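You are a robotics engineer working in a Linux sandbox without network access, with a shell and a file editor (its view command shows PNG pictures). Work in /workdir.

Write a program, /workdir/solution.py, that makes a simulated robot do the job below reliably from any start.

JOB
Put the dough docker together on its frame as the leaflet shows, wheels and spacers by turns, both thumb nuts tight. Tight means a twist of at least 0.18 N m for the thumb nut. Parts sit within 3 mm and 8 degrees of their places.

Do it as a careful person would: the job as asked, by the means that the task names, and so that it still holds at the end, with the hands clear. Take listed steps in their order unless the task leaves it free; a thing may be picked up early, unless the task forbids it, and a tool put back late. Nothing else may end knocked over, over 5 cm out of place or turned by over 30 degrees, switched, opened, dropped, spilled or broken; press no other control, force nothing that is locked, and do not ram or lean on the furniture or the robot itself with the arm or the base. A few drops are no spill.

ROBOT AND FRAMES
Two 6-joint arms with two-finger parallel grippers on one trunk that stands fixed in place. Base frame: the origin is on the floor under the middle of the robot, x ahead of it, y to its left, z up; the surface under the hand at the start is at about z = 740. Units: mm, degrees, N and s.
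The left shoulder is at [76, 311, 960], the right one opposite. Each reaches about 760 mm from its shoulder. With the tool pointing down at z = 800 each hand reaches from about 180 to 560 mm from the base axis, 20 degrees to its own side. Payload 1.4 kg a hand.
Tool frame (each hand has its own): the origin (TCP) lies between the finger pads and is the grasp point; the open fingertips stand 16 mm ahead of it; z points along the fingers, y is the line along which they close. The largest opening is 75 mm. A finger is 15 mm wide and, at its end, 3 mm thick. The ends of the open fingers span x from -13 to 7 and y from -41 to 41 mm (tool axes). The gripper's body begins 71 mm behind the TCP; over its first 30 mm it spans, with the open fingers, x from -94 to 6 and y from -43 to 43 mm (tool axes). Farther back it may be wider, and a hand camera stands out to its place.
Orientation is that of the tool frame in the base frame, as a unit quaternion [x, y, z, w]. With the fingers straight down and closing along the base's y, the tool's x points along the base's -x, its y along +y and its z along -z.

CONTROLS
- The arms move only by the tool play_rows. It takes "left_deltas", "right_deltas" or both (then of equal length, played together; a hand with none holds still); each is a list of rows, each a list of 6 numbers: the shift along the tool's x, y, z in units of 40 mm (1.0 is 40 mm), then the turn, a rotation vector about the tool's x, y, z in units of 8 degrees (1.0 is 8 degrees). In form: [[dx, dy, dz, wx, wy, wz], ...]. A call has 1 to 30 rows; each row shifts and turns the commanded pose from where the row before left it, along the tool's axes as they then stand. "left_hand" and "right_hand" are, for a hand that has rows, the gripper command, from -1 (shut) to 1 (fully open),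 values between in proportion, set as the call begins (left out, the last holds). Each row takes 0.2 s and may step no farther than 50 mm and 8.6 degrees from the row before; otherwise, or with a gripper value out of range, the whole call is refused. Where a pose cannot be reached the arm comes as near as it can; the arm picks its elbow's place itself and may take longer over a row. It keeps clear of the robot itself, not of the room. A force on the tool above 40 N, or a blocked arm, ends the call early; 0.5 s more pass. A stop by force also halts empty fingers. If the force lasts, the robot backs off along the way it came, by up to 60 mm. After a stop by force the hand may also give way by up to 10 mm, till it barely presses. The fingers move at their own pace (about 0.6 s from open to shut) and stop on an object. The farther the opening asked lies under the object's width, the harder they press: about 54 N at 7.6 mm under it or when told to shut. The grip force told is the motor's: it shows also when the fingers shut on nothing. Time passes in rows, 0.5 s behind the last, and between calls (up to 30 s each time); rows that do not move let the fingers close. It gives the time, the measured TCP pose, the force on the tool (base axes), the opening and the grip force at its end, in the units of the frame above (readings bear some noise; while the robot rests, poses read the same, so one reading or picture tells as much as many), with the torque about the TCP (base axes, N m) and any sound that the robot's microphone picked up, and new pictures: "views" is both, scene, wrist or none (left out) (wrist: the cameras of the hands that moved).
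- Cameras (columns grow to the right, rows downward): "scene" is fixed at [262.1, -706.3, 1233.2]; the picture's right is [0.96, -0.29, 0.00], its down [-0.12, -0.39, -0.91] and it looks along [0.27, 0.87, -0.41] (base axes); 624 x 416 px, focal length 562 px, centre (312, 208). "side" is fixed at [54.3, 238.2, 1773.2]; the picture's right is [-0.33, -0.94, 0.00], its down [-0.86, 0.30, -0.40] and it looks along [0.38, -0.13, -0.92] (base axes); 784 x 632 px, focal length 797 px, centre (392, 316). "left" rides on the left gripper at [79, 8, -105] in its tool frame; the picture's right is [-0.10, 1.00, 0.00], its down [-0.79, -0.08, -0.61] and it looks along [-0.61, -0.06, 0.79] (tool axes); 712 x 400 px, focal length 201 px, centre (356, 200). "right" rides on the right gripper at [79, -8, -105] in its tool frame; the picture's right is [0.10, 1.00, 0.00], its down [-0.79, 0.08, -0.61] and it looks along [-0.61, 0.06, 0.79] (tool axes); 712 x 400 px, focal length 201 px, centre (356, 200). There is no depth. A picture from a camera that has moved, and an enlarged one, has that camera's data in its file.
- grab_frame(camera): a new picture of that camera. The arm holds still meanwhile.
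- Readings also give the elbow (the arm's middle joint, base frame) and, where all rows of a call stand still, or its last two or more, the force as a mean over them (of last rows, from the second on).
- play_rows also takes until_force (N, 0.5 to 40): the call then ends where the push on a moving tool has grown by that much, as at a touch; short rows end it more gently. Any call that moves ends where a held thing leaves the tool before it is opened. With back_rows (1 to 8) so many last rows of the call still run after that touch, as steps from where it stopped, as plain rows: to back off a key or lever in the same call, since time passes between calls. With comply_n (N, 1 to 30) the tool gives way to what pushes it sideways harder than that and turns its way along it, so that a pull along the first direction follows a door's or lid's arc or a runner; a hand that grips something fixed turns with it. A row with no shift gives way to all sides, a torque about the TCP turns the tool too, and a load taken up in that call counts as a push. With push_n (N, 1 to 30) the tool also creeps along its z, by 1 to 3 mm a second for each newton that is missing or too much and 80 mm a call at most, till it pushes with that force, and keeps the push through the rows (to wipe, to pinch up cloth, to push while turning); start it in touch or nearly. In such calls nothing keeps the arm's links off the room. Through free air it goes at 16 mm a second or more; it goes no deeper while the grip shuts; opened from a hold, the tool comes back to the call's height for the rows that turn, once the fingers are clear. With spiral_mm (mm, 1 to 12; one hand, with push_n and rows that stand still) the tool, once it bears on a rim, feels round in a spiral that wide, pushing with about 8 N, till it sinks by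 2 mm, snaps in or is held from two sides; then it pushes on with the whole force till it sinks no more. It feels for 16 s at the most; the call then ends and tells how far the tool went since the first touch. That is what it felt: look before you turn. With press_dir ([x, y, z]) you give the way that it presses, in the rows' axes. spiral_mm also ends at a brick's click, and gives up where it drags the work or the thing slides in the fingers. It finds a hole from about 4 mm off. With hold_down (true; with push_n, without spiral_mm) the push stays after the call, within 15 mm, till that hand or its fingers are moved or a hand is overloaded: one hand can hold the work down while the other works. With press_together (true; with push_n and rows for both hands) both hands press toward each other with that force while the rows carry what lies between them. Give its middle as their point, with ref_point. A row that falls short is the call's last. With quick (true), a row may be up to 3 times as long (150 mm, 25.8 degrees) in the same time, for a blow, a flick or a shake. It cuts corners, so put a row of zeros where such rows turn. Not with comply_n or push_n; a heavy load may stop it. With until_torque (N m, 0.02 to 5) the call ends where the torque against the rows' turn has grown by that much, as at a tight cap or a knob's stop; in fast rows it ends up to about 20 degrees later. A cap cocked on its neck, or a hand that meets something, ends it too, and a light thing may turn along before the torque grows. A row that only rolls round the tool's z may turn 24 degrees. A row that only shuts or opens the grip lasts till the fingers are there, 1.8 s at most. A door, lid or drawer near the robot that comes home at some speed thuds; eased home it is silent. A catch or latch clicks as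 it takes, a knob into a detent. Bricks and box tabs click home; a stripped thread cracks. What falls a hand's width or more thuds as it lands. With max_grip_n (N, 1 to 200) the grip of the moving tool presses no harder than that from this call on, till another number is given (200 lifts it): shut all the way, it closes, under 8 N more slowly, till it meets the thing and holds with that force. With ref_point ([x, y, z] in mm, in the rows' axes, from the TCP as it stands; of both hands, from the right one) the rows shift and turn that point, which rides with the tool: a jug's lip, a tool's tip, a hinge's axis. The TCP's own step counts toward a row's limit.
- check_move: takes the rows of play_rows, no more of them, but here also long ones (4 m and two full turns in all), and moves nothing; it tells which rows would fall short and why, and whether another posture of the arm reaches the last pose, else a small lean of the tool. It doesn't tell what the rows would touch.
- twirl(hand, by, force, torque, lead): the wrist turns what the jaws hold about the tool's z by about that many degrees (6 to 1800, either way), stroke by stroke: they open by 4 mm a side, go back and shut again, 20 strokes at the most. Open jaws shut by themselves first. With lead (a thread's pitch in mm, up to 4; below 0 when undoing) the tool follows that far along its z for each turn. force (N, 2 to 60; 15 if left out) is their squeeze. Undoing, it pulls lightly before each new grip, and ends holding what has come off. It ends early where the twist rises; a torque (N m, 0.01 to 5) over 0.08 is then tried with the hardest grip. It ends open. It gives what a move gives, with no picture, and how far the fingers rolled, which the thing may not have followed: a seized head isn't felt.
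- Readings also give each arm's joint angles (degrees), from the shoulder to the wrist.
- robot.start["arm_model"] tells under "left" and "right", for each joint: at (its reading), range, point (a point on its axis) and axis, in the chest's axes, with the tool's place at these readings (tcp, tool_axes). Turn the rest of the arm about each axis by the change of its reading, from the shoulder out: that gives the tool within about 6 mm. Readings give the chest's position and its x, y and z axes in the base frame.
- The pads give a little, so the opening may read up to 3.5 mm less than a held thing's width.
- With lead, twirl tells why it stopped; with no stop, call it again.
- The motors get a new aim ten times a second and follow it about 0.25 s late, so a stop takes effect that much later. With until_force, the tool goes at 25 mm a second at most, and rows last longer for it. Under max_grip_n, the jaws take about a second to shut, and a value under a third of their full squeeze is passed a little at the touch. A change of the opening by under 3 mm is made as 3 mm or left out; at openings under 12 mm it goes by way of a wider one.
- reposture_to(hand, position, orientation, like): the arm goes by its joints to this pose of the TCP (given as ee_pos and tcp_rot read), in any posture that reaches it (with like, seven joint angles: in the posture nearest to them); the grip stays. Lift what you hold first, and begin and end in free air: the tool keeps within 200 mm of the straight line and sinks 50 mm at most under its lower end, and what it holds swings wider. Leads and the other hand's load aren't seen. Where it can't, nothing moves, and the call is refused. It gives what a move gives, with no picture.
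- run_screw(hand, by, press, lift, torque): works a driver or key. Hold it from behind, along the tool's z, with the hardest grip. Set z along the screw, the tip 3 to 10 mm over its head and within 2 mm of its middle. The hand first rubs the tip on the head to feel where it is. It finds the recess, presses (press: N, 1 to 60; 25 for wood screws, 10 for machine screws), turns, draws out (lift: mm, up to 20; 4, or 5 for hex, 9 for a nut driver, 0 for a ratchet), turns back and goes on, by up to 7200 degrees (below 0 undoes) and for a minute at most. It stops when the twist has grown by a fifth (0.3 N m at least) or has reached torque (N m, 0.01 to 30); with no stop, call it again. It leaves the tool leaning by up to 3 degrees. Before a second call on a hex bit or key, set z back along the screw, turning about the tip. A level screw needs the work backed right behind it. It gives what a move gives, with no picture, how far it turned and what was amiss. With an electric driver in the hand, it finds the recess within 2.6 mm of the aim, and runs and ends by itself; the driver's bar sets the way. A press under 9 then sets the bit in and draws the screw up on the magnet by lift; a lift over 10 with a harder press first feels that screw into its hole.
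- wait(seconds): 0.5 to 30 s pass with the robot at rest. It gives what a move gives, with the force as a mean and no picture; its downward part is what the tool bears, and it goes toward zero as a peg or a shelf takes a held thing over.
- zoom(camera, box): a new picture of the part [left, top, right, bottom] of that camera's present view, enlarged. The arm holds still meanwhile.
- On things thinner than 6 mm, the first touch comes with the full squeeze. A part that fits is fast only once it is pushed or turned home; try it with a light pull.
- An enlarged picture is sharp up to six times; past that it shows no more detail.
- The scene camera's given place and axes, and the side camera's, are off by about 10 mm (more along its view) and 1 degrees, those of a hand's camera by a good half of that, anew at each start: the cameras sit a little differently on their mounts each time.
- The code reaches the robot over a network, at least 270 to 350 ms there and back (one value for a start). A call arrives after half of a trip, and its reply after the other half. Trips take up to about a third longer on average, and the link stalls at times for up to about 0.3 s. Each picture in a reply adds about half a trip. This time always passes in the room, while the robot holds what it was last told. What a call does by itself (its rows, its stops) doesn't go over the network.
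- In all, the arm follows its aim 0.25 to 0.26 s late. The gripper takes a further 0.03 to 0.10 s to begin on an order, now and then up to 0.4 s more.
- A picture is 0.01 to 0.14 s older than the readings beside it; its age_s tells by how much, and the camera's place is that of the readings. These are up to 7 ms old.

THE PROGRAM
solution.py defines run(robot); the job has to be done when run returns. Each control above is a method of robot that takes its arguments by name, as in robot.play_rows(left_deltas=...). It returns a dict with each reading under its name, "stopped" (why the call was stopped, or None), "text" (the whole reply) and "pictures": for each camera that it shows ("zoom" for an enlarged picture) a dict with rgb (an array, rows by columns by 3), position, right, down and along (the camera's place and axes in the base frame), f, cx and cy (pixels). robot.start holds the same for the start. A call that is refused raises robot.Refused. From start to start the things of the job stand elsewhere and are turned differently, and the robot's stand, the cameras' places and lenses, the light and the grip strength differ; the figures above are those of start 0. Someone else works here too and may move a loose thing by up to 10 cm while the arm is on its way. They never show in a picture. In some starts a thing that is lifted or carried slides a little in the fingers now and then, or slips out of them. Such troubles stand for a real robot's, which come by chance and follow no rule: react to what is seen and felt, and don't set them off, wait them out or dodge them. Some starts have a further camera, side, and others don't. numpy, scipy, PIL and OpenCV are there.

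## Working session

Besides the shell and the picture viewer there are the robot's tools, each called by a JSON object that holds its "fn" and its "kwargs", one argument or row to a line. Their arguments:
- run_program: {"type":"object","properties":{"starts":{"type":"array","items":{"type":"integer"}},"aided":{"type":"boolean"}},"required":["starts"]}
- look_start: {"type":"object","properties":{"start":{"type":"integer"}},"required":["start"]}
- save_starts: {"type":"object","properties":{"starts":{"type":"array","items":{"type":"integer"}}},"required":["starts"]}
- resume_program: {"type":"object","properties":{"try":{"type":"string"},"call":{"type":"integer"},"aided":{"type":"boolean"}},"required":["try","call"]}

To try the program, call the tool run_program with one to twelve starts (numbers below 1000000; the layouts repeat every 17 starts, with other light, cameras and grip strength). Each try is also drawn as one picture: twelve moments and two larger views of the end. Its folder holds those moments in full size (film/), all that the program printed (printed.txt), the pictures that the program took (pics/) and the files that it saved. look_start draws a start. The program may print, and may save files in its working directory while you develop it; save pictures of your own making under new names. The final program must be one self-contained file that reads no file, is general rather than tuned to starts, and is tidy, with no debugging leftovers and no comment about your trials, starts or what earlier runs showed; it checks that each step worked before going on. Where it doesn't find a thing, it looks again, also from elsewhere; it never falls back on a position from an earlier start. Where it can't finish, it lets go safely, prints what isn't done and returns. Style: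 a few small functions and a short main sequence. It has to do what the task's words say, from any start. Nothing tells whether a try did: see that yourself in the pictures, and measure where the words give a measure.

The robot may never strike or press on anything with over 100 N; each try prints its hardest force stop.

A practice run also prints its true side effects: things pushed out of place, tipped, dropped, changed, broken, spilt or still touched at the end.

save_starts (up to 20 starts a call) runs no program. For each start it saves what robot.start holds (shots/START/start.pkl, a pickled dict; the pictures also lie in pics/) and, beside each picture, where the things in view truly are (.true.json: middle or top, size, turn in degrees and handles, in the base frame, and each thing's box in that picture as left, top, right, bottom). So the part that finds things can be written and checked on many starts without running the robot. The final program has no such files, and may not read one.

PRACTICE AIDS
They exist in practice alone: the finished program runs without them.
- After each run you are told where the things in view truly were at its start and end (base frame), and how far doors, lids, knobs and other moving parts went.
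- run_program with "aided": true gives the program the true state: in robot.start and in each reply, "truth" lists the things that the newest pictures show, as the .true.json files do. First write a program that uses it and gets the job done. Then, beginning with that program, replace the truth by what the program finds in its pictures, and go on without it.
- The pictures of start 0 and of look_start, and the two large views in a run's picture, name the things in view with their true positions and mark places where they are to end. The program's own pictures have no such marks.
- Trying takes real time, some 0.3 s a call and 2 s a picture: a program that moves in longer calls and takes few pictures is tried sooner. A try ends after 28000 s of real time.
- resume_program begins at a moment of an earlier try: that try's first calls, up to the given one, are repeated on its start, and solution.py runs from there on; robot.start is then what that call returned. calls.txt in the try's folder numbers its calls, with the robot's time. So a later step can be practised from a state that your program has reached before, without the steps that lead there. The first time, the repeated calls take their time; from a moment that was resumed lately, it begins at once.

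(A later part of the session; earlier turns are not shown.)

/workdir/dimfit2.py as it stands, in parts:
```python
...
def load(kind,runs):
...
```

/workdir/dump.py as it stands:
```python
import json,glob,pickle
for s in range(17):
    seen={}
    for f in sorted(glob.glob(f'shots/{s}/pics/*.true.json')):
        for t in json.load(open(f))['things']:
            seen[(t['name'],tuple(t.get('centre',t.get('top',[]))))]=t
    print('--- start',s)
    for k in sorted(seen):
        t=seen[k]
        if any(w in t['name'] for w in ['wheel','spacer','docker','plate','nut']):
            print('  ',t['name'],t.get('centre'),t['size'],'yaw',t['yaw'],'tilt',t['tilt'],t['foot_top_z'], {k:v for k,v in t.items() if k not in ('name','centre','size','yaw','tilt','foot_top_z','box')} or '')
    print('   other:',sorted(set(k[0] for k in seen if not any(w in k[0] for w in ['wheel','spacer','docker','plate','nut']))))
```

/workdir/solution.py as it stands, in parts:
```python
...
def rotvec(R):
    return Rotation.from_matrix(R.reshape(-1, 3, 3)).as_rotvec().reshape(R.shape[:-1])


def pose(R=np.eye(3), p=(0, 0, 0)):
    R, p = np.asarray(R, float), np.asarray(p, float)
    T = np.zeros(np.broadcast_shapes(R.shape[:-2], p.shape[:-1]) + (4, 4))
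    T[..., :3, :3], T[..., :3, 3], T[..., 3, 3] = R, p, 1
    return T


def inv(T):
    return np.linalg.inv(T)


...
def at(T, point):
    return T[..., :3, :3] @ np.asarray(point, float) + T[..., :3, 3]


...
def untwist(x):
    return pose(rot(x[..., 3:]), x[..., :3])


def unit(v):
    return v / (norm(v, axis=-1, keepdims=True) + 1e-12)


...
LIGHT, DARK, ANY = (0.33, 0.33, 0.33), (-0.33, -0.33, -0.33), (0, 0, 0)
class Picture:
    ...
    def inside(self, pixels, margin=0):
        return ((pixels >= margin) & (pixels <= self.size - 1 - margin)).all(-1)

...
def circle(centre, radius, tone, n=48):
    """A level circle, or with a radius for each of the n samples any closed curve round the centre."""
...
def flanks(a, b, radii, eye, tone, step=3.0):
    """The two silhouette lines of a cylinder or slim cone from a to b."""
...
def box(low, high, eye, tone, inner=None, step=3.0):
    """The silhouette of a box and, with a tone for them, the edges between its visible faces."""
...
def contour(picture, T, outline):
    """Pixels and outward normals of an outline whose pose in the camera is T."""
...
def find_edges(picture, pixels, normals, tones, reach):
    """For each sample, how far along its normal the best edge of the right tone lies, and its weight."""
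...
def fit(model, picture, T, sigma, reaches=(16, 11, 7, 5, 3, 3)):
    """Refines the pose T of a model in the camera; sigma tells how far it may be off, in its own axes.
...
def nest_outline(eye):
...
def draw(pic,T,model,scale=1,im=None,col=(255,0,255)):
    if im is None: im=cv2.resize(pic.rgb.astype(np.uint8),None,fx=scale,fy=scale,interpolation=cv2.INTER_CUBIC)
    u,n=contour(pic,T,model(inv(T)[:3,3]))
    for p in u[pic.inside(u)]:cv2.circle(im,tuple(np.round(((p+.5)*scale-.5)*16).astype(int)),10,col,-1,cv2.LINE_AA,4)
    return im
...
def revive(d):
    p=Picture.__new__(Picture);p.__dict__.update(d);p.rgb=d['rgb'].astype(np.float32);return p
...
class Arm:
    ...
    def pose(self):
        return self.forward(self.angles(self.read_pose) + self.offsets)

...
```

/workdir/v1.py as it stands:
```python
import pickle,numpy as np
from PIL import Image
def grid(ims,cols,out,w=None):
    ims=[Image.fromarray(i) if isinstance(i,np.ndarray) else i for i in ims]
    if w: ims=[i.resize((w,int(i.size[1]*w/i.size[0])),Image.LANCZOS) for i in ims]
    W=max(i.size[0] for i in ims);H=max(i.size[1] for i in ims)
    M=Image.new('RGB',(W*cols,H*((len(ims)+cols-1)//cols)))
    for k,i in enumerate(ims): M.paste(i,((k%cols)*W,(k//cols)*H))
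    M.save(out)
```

```bash
cd /workdir; python3 dump.py | tail -n +151 | sed 's/\[19.0, 18.0, 12.0\]//; s/\[55.0, 53.0, 12.0\]//; s/\[28.0, 27.0, 15.0\]//; s/\.0//g'; python3 - <<'E'
import json,glob
for s in range(17):
    for f in sorted(glob.glob(f'shots/{s}/pics/*.true.json')):
        b=[t for t in json.load(open(f))['things'] if 'board' in t['name']]
        if b: print(s,b[0]);break
E
```

```text
   spiked wheel [636, -103, 746]  yaw 80 tilt 0 [740, 752] 
   thumb nut [355, 187, 747]  yaw -46 tilt 0 [740, 755] 
   thumb nut [542, 164, 757]  yaw -5 tilt 0 [750, 765] 
   other: ['black olive', 'mozzarella slice', 'mushroom cap']
--- start 11
   docker handle [570, 364, 760] [128, 23, 89] yaw -100 tilt 90 [738, 782] 
   dough docker frame [557, -10, 810] [78, 26, 112] yaw -90 tilt 0 [754, 866] 
   side plate [503, 302, 761] [78, 26, 5] yaw -89 tilt 0 [759, 764] 
   spacer ring [438, -23, 746]  yaw -55 tilt 0 [740, 752] 
   spacer ring [462, 40, 746]  yaw -131 tilt 0 [740, 752] 
   spacer ring [704, 179, 746]  yaw 107 tilt 0 [740, 752] 
   spiked wheel [374, -254, 746]  yaw 86 tilt 0 [740, 752] 
   spiked wheel [515, -138, 746]  yaw -106 tilt 0 [740, 752] 
   spiked wheel [566, -246, 746]  yaw 171 tilt 0 [740, 752] 
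   spiked wheel [629, -149, 746]  yaw -62 tilt 0 [740, 752] 
   thumb nut [388, -8, 747]  yaw -22 tilt 0 [740, 755] 
   thumb nut [507, 177, 757]  yaw 61 tilt 0 [750, 765] 
   other: ['black olive', 'mozzarella slice', 'parts board']
--- start 12
   docker handle [350, 179, 751] [128, 23, 89] yaw -43 tilt 87 [738, 765] 
   dough docker frame [507, 40, 810] [78, 26, 112] yaw -90 tilt 0 [754, 866] 
   side plate [523, 363, 761] [78, 26, 5] yaw -99 tilt 0 [759, 764] 
   spacer ring [444, 74, 746]  yaw 67 tilt 0 [740, 752] 
   spacer ring [477, -96, 746]  yaw 42 tilt 0 [740, 752] 
   spacer ring [606, 52, 746]  yaw 109 tilt 0 [740, 752] 
   spiked wheel [357, -35, 746]  yaw -158 tilt 0 [740, 752] 
   spiked wheel [401, -159, 746]  yaw -111 tilt 0 [740, 752] 
   spiked wheel [618, -62, 746]  yaw 175 tilt 0 [740, 752] 
   spiked wheel [740, -158, 746]  yaw 101 tilt 0 [740, 752] 
   thumb nut [395, 343, 747]  yaw 18 tilt 0 [740, 755] 
   thumb nut [577, 218, 757]  yaw 150 tilt 0 [750, 765] 
   other: ['black olive', 'mozzarella slice', 'mushroom cap']
--- start 13
   docker handle [647, 93, 755] [128, 23, 89] yaw 57 tilt 79 [731, 778] 
   dough docker frame [507, -60, 810] [78, 26, 112] yaw -90 tilt 0 [754, 866] 
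   side plate [479, 274, 761] [78, 26, 5] yaw -89 tilt 0 [759, 764] 
   spacer ring [435, -28, 746]  yaw 176 tilt 0 [740, 752] 
   spacer ring [523, 383, 746]  yaw -99 tilt 0 [740, 752] 
   spacer ring [634, 28, 746]  yaw -44 tilt 0 [740, 752] 
   spiked wheel [402, -178, 746]  yaw -32 tilt 0 [740, 752] 
   spiked wheel [531, -294, 746]  yaw 91 tilt 0 [740, 752] 
   spiked wheel [568, -199, 746]  yaw 14 tilt 0 [740, 752] 
   spiked wheel [605, -85, 746]  yaw -175 tilt 0 [740, 752] 
   thumb nut [413, 67, 747]  yaw -131 tilt 0 [740, 755] 
   thumb nut [535, 146, 757]  yaw -92 tilt 0 [750, 765] 
   other: ['black olive', 'mozzarella slice', 'parts board']
--- start 14
   docker handle [447, -1, 751] [128, 23, 89] yaw -95 tilt 87 [738, 765] 
   dough docker frame [507, -60, 810] [78, 26, 112] yaw -90 tilt 0 [754, 866] 
   side plate [524, 290, 761] [78, 26, 5] yaw -93 tilt 0 [759, 764] 
   spacer ring [342, 114, 746]  yaw -157 tilt 0 [740, 752] 
   spacer ring [424, 12, 746]  yaw 45 tilt 0 [740, 752] 
   spacer ring [593, -210, 746]  yaw -81 tilt 0 [740, 752] 
   spiked wheel [418, -282, 746]  yaw -90 tilt 0 [740, 752] 
   spiked wheel [472, -190, 746]  yaw 58 tilt 0 [740, 752] 
   spiked wheel [589, -289, 746]  yaw 159 tilt 0 [740, 752] 
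   spiked wheel [621, -124, 746]  yaw 121 tilt 0 [740, 752] 
   thumb nut [323, 274, 747]  yaw 120 tilt 0 [740, 755] 
   thumb nut [572, 253, 757]  yaw 55 tilt 0 [750, 765] 
   other: ['mozzarella slice', 'mushroom cap', 'parts board']
--- start 15
   docker handle [634, -46, 760] [128, 23, 89] yaw -85 tilt 90 [738, 783] 
   dough docker frame [507, -60, 810] [78, 26, 112] yaw -90 tilt 0 [754, 866] 
   side plate [364, 307, 761] [78, 26, 5] yaw -93 tilt 0 [759, 764] 
   spacer ring [522, 72, 746]  yaw -177 tilt 0 [740, 752] 
   spacer ring [555, -200, 746]  yaw -178 tilt 0 [740, 752] 
   spacer ring [636, -74, 746]  yaw -141 tilt 0 [740, 752] 
   spiked wheel [450, -184, 746]  yaw 123 tilt 0 [740, 752] 
   spiked wheel [456, -271, 746]  yaw 107 tilt 0 [740, 752] 
   spiked wheel [580, -264, 746]  yaw 3 tilt 0 [740, 752] 
   spiked wheel [636, -182, 746]  yaw -110 tilt 0 [740, 752] 
   thumb nut [389, 70, 747]  yaw -52 tilt 0 [740, 755] 
   thumb nut [441, 115, 747]  yaw -179 tilt 0 [740, 755] 
   other: ['black olive', 'mozzarella slice', 'parts board']
--- start 16
   docker handle [602, 28, 751] [128, 23, 89] yaw 95 tilt 87 [738, 765] 
   dough docker frame [507, -60, 810] [78, 26, 112] yaw -90 tilt 0 [754, 866] 
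   side plate [391, 230, 761] [78, 26, 5] yaw -88 tilt 0 [759, 764] 
   spacer ring [586, -8, 746]  yaw -153 tilt 0 [740, 752] 
   spacer ring [590, 181, 746]  yaw 129 tilt 0 [740, 752] 
   spacer ring [608, 328, 746]  yaw -133 tilt 0 [740, 752] 
   spiked wheel [332, -243, 746]  yaw 19 tilt 0 [740, 752] 
   spiked wheel [385, -140, 746]  yaw 175 tilt 0 [740, 752] 
   spiked wheel [528, -229, 746]  yaw 151 tilt 0 [740, 752] 
   spiked wheel [624, -135, 746]  yaw -34 tilt 0 [740, 752] 
   thumb nut [363, -68, 747]  yaw -152 tilt 0 [740, 755] 
   thumb nut [507, 40, 749]  yaw -176 tilt 14 [738, 760] 
   other: ['black olive', 'mozzarella slice', 'parts board']
1 {'name': 'parts board', 'centre': [430.0, 255.0, 762.0], 'size': [200.0, 190.0, 43.0], 'yaw': -102.0, 'tilt': 0, 'foot_top_z': [740.0, 783.0], 'box': [384, 136, 507, 218]}
2 {'name': 'parts board', 'centre': [556.0, 235.0, 762.0], 'size': [200.0, 190.0, 43.0], 'yaw': -95.0, 'tilt': 0, 'foot_top_z': [740.0, 783.0], 'box': [398, 189, 501, 250]}
3 {'name': 'parts board', 'centre': [543.0, 226.0, 762.0], 'size': [200.0, 190.0, 43.0], 'yaw': -99.0, 'tilt': 0, 'foot_top_z': [740.0, 783.0], 'box': [387, 188, 492, 249]}
4 {'name': 'parts board', 'centre': [555.0, 246.0, 762.0], 'size': [200.0, 190.0, 43.0], 'yaw': -97.0, 'tilt': 0, 'foot_top_z': [740.0, 783.0], 'box': [392, 194, 493, 256]}
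6 {'name': 'parts board', 'centre': [513.0, 213.0, 762.0], 'size': [200.0, 190.0, 43.0], 'yaw': -90.0, 'tilt': 0, 'foot_top_z': [740.0, 783.0], 'box': [368, 183, 462, 250]}
7 {'name': 'parts board', 'centre': [481.0, 276.0, 762.0], 'size': [200.0, 190.0, 43.0], 'yaw': -90.0, 'tilt': 0, 'foot_top_z': [740.0, 783.0], 'box': [411, 152, 527, 230]}
8 {'name': 'parts board', 'centre': [415.0, 234.0, 762.0], 'size': [200.0, 190.0, 43.0], 'yaw': -91.0, 'tilt': 0, 'foot_top_z': [740.0, 783.0], 'box': [350, 112, 473, 206]}
9 {'name': 'parts board', 'centre': [577.0, 260.0, 762.0], 'size': [200.0, 190.0, 43.0], 'yaw': -87.0, 'tilt': 0, 'foot_top_z': [740.0, 783.0], 'box': [367, 195, 460, 263]}
11 {'name': 'parts board', 'centre': [554.0, 253.0, 762.0], 'size': [200.0, 190.0, 43.0], 'yaw': -89.0, 'tilt': 0, 'foot_top_z': [740.0, 783.0], 'box': [249, 193, 340, 250]}
13 {'name': 'parts board', 'centre': [530.0, 226.0, 762.0], 'size': [200.0, 190.0, 43.0], 'yaw': -89.0, 'tilt': 0, 'foot_top_z': [740.0, 783.0], 'box': [384, 184, 480, 254]}
14 {'name': 'parts board', 'centre': [571.0, 237.0, 762.0], 'size': [200.0, 190.0, 43.0], 'yaw': -93.0, 'tilt': 0, 'foot_top_z': [740.0, 783.0], 'box': [361, 177, 455, 244]}
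15 {'name': 'parts board', 'centre': [411.0, 254.0, 762.0], 'size': [200.0, 190.0, 43.0], 'yaw': -93.0, 'tilt': 0, 'foot_top_z': [740.0, 783.0], 'box': [410, 119, 543, 210]}
16 {'name': 'parts board', 'centre': [443.0, 181.0, 762.0], 'size': [200.0, 190.0, 43.0], 'yaw': -88.0, 'tilt': 0, 'foot_top_z': [740.0, 783.0], 'box': [370, 147, 474, 227]}
```

View /workdir/m_side1.png

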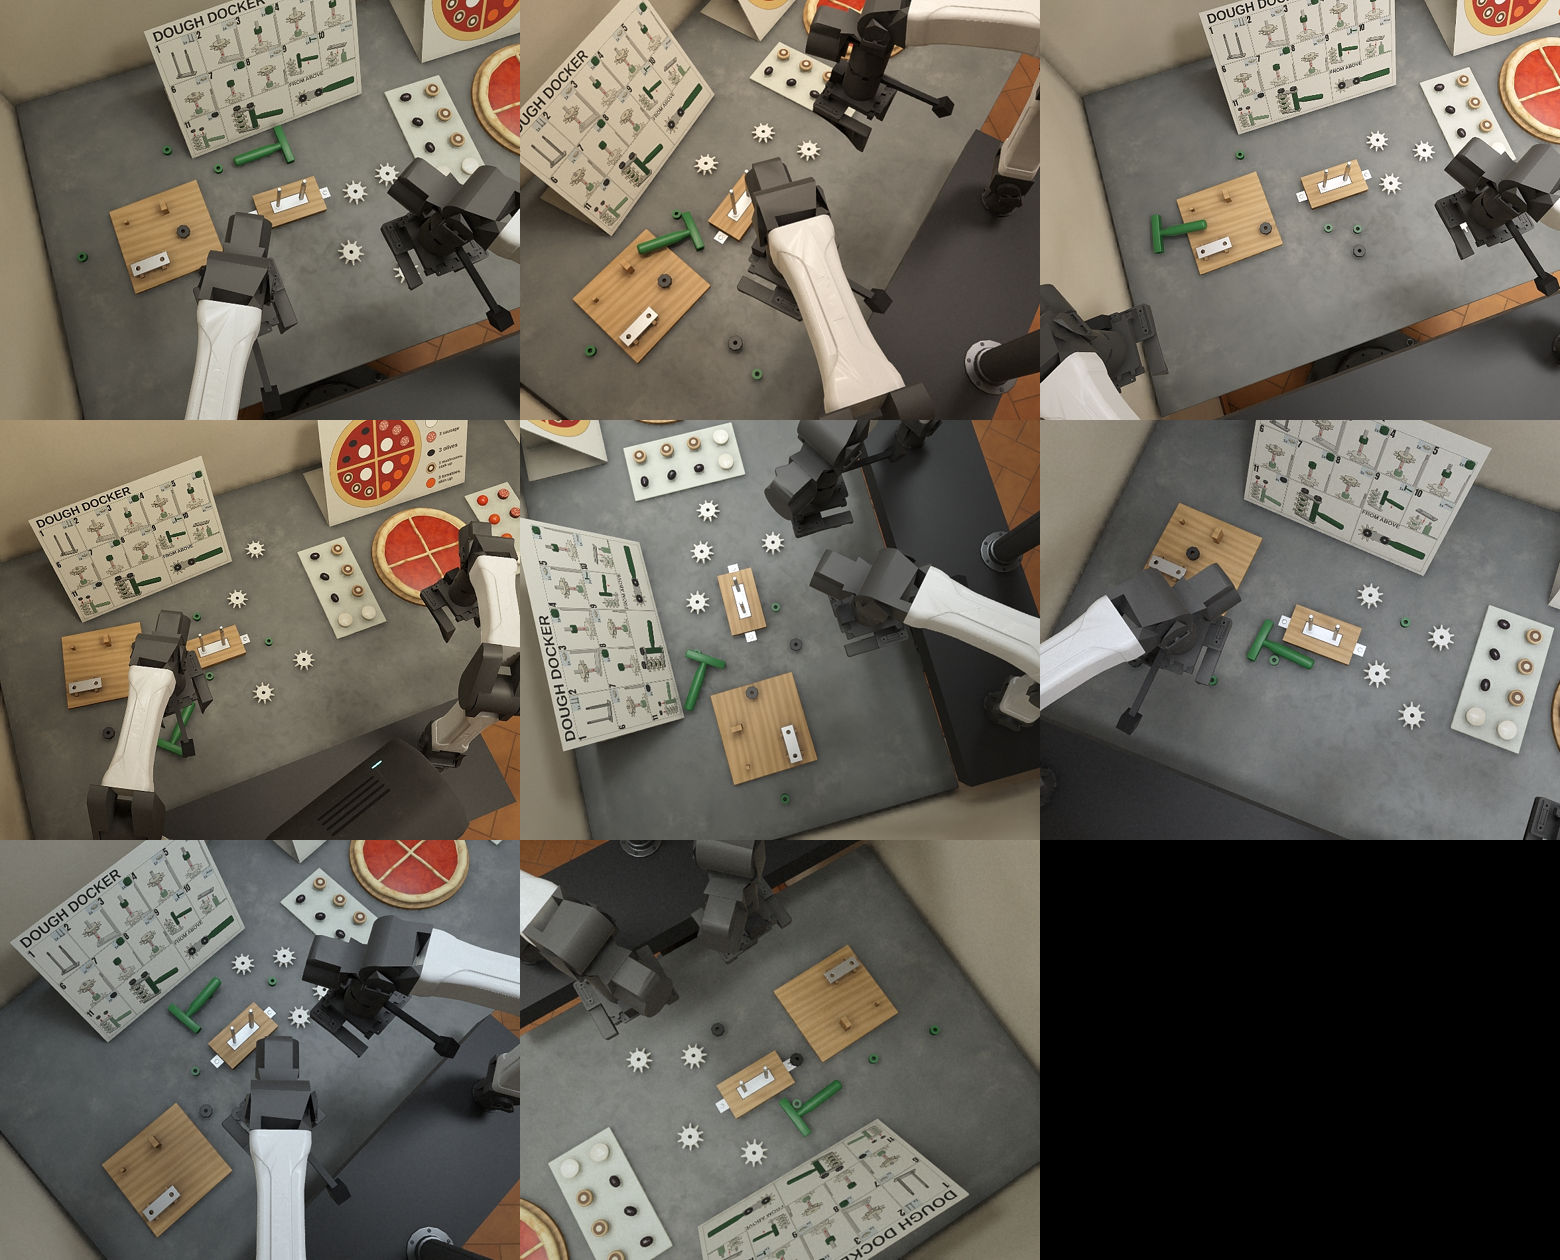

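```bash
cd /workdir; cat dimfit2.py | head -70; ls runs/008_start1 | head -80; cat > /dev/null
```

```text
from solution import *
import solution as S,sys
from v1 import grid
NAMES={'wheel':'spiked wheel','spacer':'spacer ring','nut':'thumb nut','plate':'side plate','handle':'docker handle'}
def starts(kind,t):
    yaw=t['yaw']*DEG
    if kind=='wheel':return [pose(rot((yaw+k*18*DEG)*Z)) for k in (0,1)]
    if kind=='spacer':return [np.eye(4)]
    if kind=='plate':return [pose(rot((yaw+90*DEG)*Z))]
    if kind=='nut':return [pose(rot((yaw+k*15*DEG)*Z),2*Z) for k in (0,1,2)] if t['tilt']==0 else []
    if kind=='handle':return [pose(rot((yaw+k*np.pi)*Z)@rot(e*DEG*Y)@rot(r*DEG*X))@pose(p=[-56,0,0]) for k in(0,1) for e in(-8,0,8) for r in(82,90,98)]
def load(kind,runs):
    out=[];model=getattr(S,kind+'_outline')
    for r in runs:
        for e in pickle.load(open(r+'/log.pkl','rb')):
            if e['kind']=='near' and e['thing']['name']==NAMES[kind]:
                p=revive(e['pic']);best=(0,None)
                for T in starts(kind,e['thing']):
                    T=slide(model,p,inv(p.pose)@shifted(T,e['guess']),0.12*p.f)
                    for rs in((24,16,11),(11,7,5,3,3)):T,sh,_=fit(model,p,T,[10,10,10,.1,.1,.3],rs)
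                    if sh>best[0]:best=(sh,T)
                if best[0]>0.2:out.append([p,best[1],e,best[0]])
    return out
def refine(kind,items,free,n=6):
    model=getattr(S,kind+'_outline');d=D[kind]
    for it in range(n):
        H=np.eye(len(free))*0.5;g=np.zeros(len(free));reach=max(3,7-it)
        for item in items:
            p,T=item[:2];flat=kind!='handle';ts=.004 if flat else .1
            if flat:W=p.pose@T;T=inv(p.pose)@pose(rot(bearing(W[:3,0])*Z),W[:3,3])
            T,sh,_=fit(model,p,T,[10,10,10,ts,ts,.3],(reach+2,reach,3));item[1]=T;item[3]=sh
            eye=inv(T)[:3,3];o=model(eye);u,nn=contour(p,T,o);off,w=find_edges(p,u,nn,o[:,9:],reach);w=w*p.inside(u,4)/(1+(off/(reach/3))**2)**2
            J=[]
            for k in free:
                d[k]+=1e-4;o2=model(eye);d[k]-=1e-4
                J.append(((contour(p,T,o2)[0]-u)*nn).sum(1)/1e-4 if len(o2)==len(o) else 0*off)
            for k in range(6):
                x=np.zeros(6);x[k]=1e-4;J.append(((contour(p,T@untwist(x),o)[0]-u)*nn).sum(1)/1e-4)
            J=np.array(J).T;A=J.T@(J*w[:,None])+np.diag(np.r_[np.zeros(len(free)),np.array([.01,.01,.01,1/ts**2,1/ts**2,.01])]);b=J.T@(w*off);m=len(free)
            K=A[:m,m:]@inv(A[m:,m:]);H+=A[:m,:m]-K@A[m:,:m];g+=b[:m]-K@b[m:]
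        for k,v in zip(free,np.linalg.solve(H,g)):d[k]+=v
    print(kind,{k:round(float(v),2) for k,v in d.items()},'share',np.round([i[3] for i in items],2))
    W=[i[0].pose@i[1] for i in items]
    print('z',np.array([w[2,3] for w in W]));print('tilt',np.array([np.degrees(np.arccos(w[2,2])) for w in W]).round(1))
    sc=[]
    for a,b in zip(items,items[1:]):
        if a[2]['thing']==b[2]['thing']:
            va,vb=(i[0].pose[:3,:3]@i[1][:3,3] for i in(a,b));base=b[0].pose[:3,3]-a[0].pose[:3,3]
            if norm(base)>50:sc.append(base@(va-vb)/((va-vb)@(va-vb)))
    print('scale',np.round(sc,3),np.median(sc))
    return [draw(i[0],i[1],model)[::-1,::-1].copy() for i in items]
if __name__=='__main__':
    runs=[f'runs/007_start{s}' for s in(0,1,9,13)];ims=[]
    for kind,free in dict(wheel='half hole r0 r1 tip',spacer='half hole',nut='half rho d c hole boss low',plate='b half hole a rho top',handle='w rho r neck x0 x1 half er hole').items():
        if kind in sys.argv[1:]:ims+=refine(kind,load(kind,runs),free.split(),10)[1:5:3]
    grid(ims,2,'a.png',712)
calls.txt
film
film.png
log.pkl
log.txt
pics
printed.txt
solution.py
spacer0.png
spacer1.png
spacer2.png
spacer3.png
spacerd0.png
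spacerd1.png
spacers0.png
spacers1.png
spacert0.png
spacert1.png
spacert2.png
spacert3.png
spacert4.png
spacert5.png
spacert6.png
spacert7.png
spacert8.png
spacert9.png
spaceru0.png
spaceru1.png
spaceru2.png
spaceru3.png
spaceru4.png
spaceru5.png
spaceru6.png
spaceru7.png
spaceru8.png
spaceru9.png
state.pkl
wheel0.png
wheel1.png
wheel2.png
wheel3.png
wheeld0.png
wheeld1.png
wheels0.png
wheels1.png
wheelt0.png
wheelt1.png
wheelt2.png
wheelt3.png
wheelt4.png
wheelt5.png
wheelt6.png
wheelt7.png
wheelt8.png
wheelt9.png
wheelu0.png
wheelu1.png
wheelu2.png
wheelu3.png
wheelu4.png
wheelu5.png
wheelu6.png
wheelu7.png
wheelu8.png
wheelu9.png
```

```bash
cd /workdir; cat > t3.py <<'E'
from solution import *
from v1 import grid
ims=[]
for s in (1,13):
    L=pickle.load(open(f'runs/008_start{s}/log.pkl','rb'));st=pickle.load(open(f'runs/008_start{s}/state.pkl','rb'))
    for e in L:
        if e['name']=='studs':
            p=revive(e['pic']);ims.append(p.rgb.astype(np.uint8)[::-1,::-1].copy());print(p.f,(inv(st['nest'])@p.pose)[:3,3])
grid(ims,2,'a.png',900)
E
python3 t3.py
```

```text
587.2 [-103.79  -46.53  177.6 ]
604.1 [-104.24  -47.59  176.24]
587.5 [-105.66  -45.35  177.44]
602.5 [-105.92  -44.28  177.17]
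```

View /workdir/a.png

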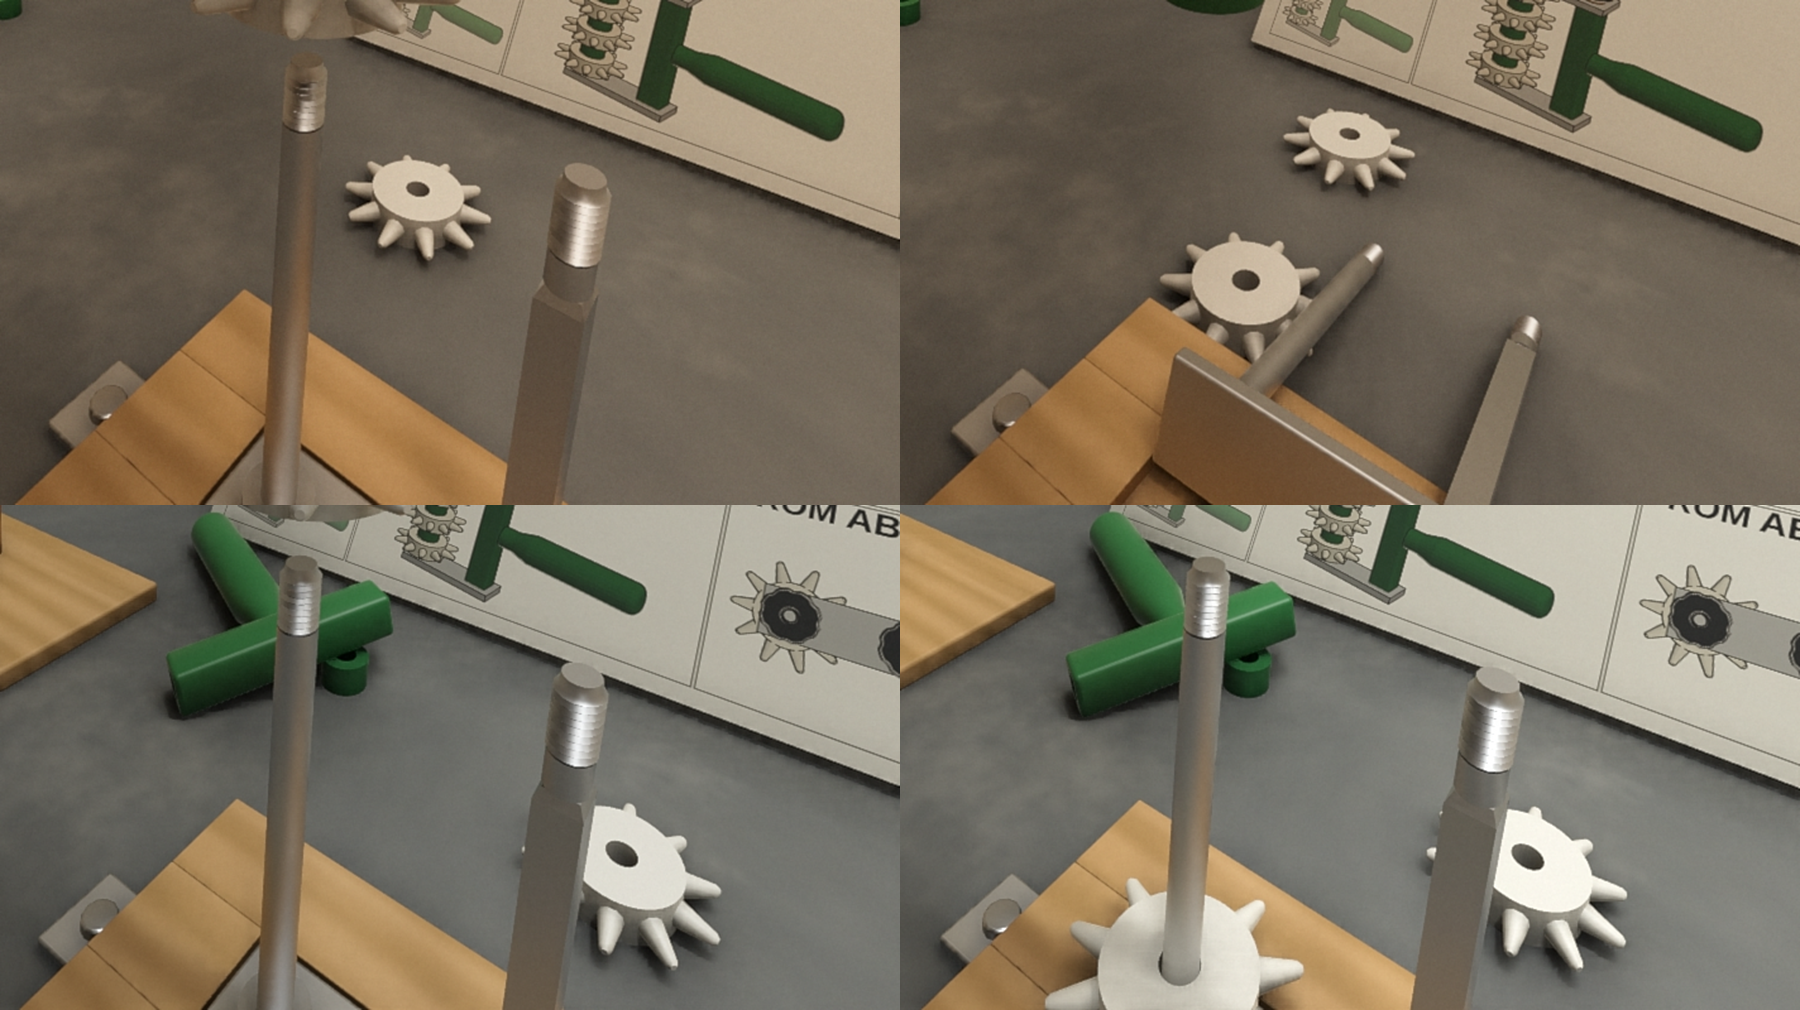

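```bash
cd /workdir; cat > t3.py <<'E'
from solution import *
from v1 import grid
d=dict(top=108.4,rt=3.0,r=4.0,low=95.5,rod=3.95,w=4.0,y=26.0)
def studs(eye):
    rows=[]
    for y in (d['y'],-d['y']):
        rows+=[circle([0,y,d['top']],d['rt'],ANY,24),flanks([0,y,97],[0,y,105],d['r'],eye,ANY,0.8)]
        rim=circle([0,y,d['low']],d['r'],ANY,32);rows.append(rim[(unit(eye-rim[:,:3])*rim[:,6:9]).sum(1)>0.2])
    post = box([-d['w'], -d['y'] - d['w'], 2], [d['w'], -d['y'] + d['w'], 86], eye, ANY)
    rod = flanks([0, d['y'], 20], [0, d['y'], 92], d['rod'], eye, ANY)
    return np.vstack(rows + [post[abs(post[:, 5]) > 0.9], rod,nest_outline(eye)[:174]])
items=[]
for s in (1,13):
    L=pickle.load(open(f'runs/008_start{s}/log.pkl','rb'));st=pickle.load(open(f'runs/008_start{s}/state.pkl','rb'))
    for k,e in enumerate([e for e in L if e['name']=='studs']):
        if (s,k)==(1,1):continue
        p=revive(e['pic']);items.append([p,inv(p.pose)@st['nest'],st['nest']])
free='top rt r low rod w'.split();model=studs
for it in range(8):
    H=np.eye(len(free))*0.5;g=np.zeros(len(free));reach=max(3,8-it)
    for item in items:
        p,T=item[:2];ts=.01
        T,sh,I=fit(model,p,T,[3,3,3,ts,ts,ts],(reach+2,reach,3));item[1]=T
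        eye=inv(T)[:3,3];o=model(eye);u,nn=contour(p,T,o);off,w=find_edges(p,u,nn,o[:,9:],reach);w=w*p.inside(u,4)/(1+(off/(reach/3))**2)**2
        J=[]
        for k in free:
            d[k]+=1e-4;o2=model(eye);d[k]-=1e-4
            J.append(((contour(p,T,o2)[0]-u)*nn).sum(1)/1e-4 if len(o2)==len(o) else 0*off)
        for k in range(6):
            x=np.zeros(6);x[k]=1e-4;J.append(((contour(p,T@untwist(x),o)[0]-u)*nn).sum(1)/1e-4)
        J=np.array(J).T;A=J.T@(J*w[:,None])+np.diag(np.r_[np.zeros(len(free)),np.array([.01,.01,.01,1/ts**2,1/ts**2,1/ts**2])]);b=J.T@(w*off);m=len(free)
        K=A[:m,m:]@inv(A[m:,m:]);H+=A[:m,:m]-K@A[m:,:m];g+=b[:m]-K@b[m:]
        if it==7:print(sh,at(inv(item[2])@p.pose@T,[0,26,108]),np.degrees(rotvec((inv(item[2])@p.pose@T)[:3,:3])),np.sqrt(np.diag(inv(I))))
    for k,v in zip(free,np.linalg.solve(H,g)):d[k]+=v
print(d)
grid([draw(p,T,model,2)[::-1,::-1].copy() for p,T,_ in items],2,'a.png',900)
E
python3 t3.py
```

```text
0.9458333333333333 [  0.71  26.21 108.43] [ 0.14 -0.29  0.13] [0.16 0.1  0.13 0.   0.   0.  ]
0.9414225941422594 [  0.11  26.83 108.93] [ 0.23 -0.18  0.19] [0.16 0.1  0.13 0.   0.   0.  ]
0.9037656903765691 [  0.88  25.05 109.  ] [ 0.31 -0.38 -0.03] [0.16 0.14 0.13 0.   0.   0.  ]
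{'top': np.float64(107.70721412291911), 'rt': np.float64(2.9968229762204004), 'r': np.float64(3.9780356387040303), 'low': np.float64(95.23507024649965), 'rod': np.float64(3.9800982969155028), 'w': np.float64(3.988127446943486), 'y': 26.0}
```

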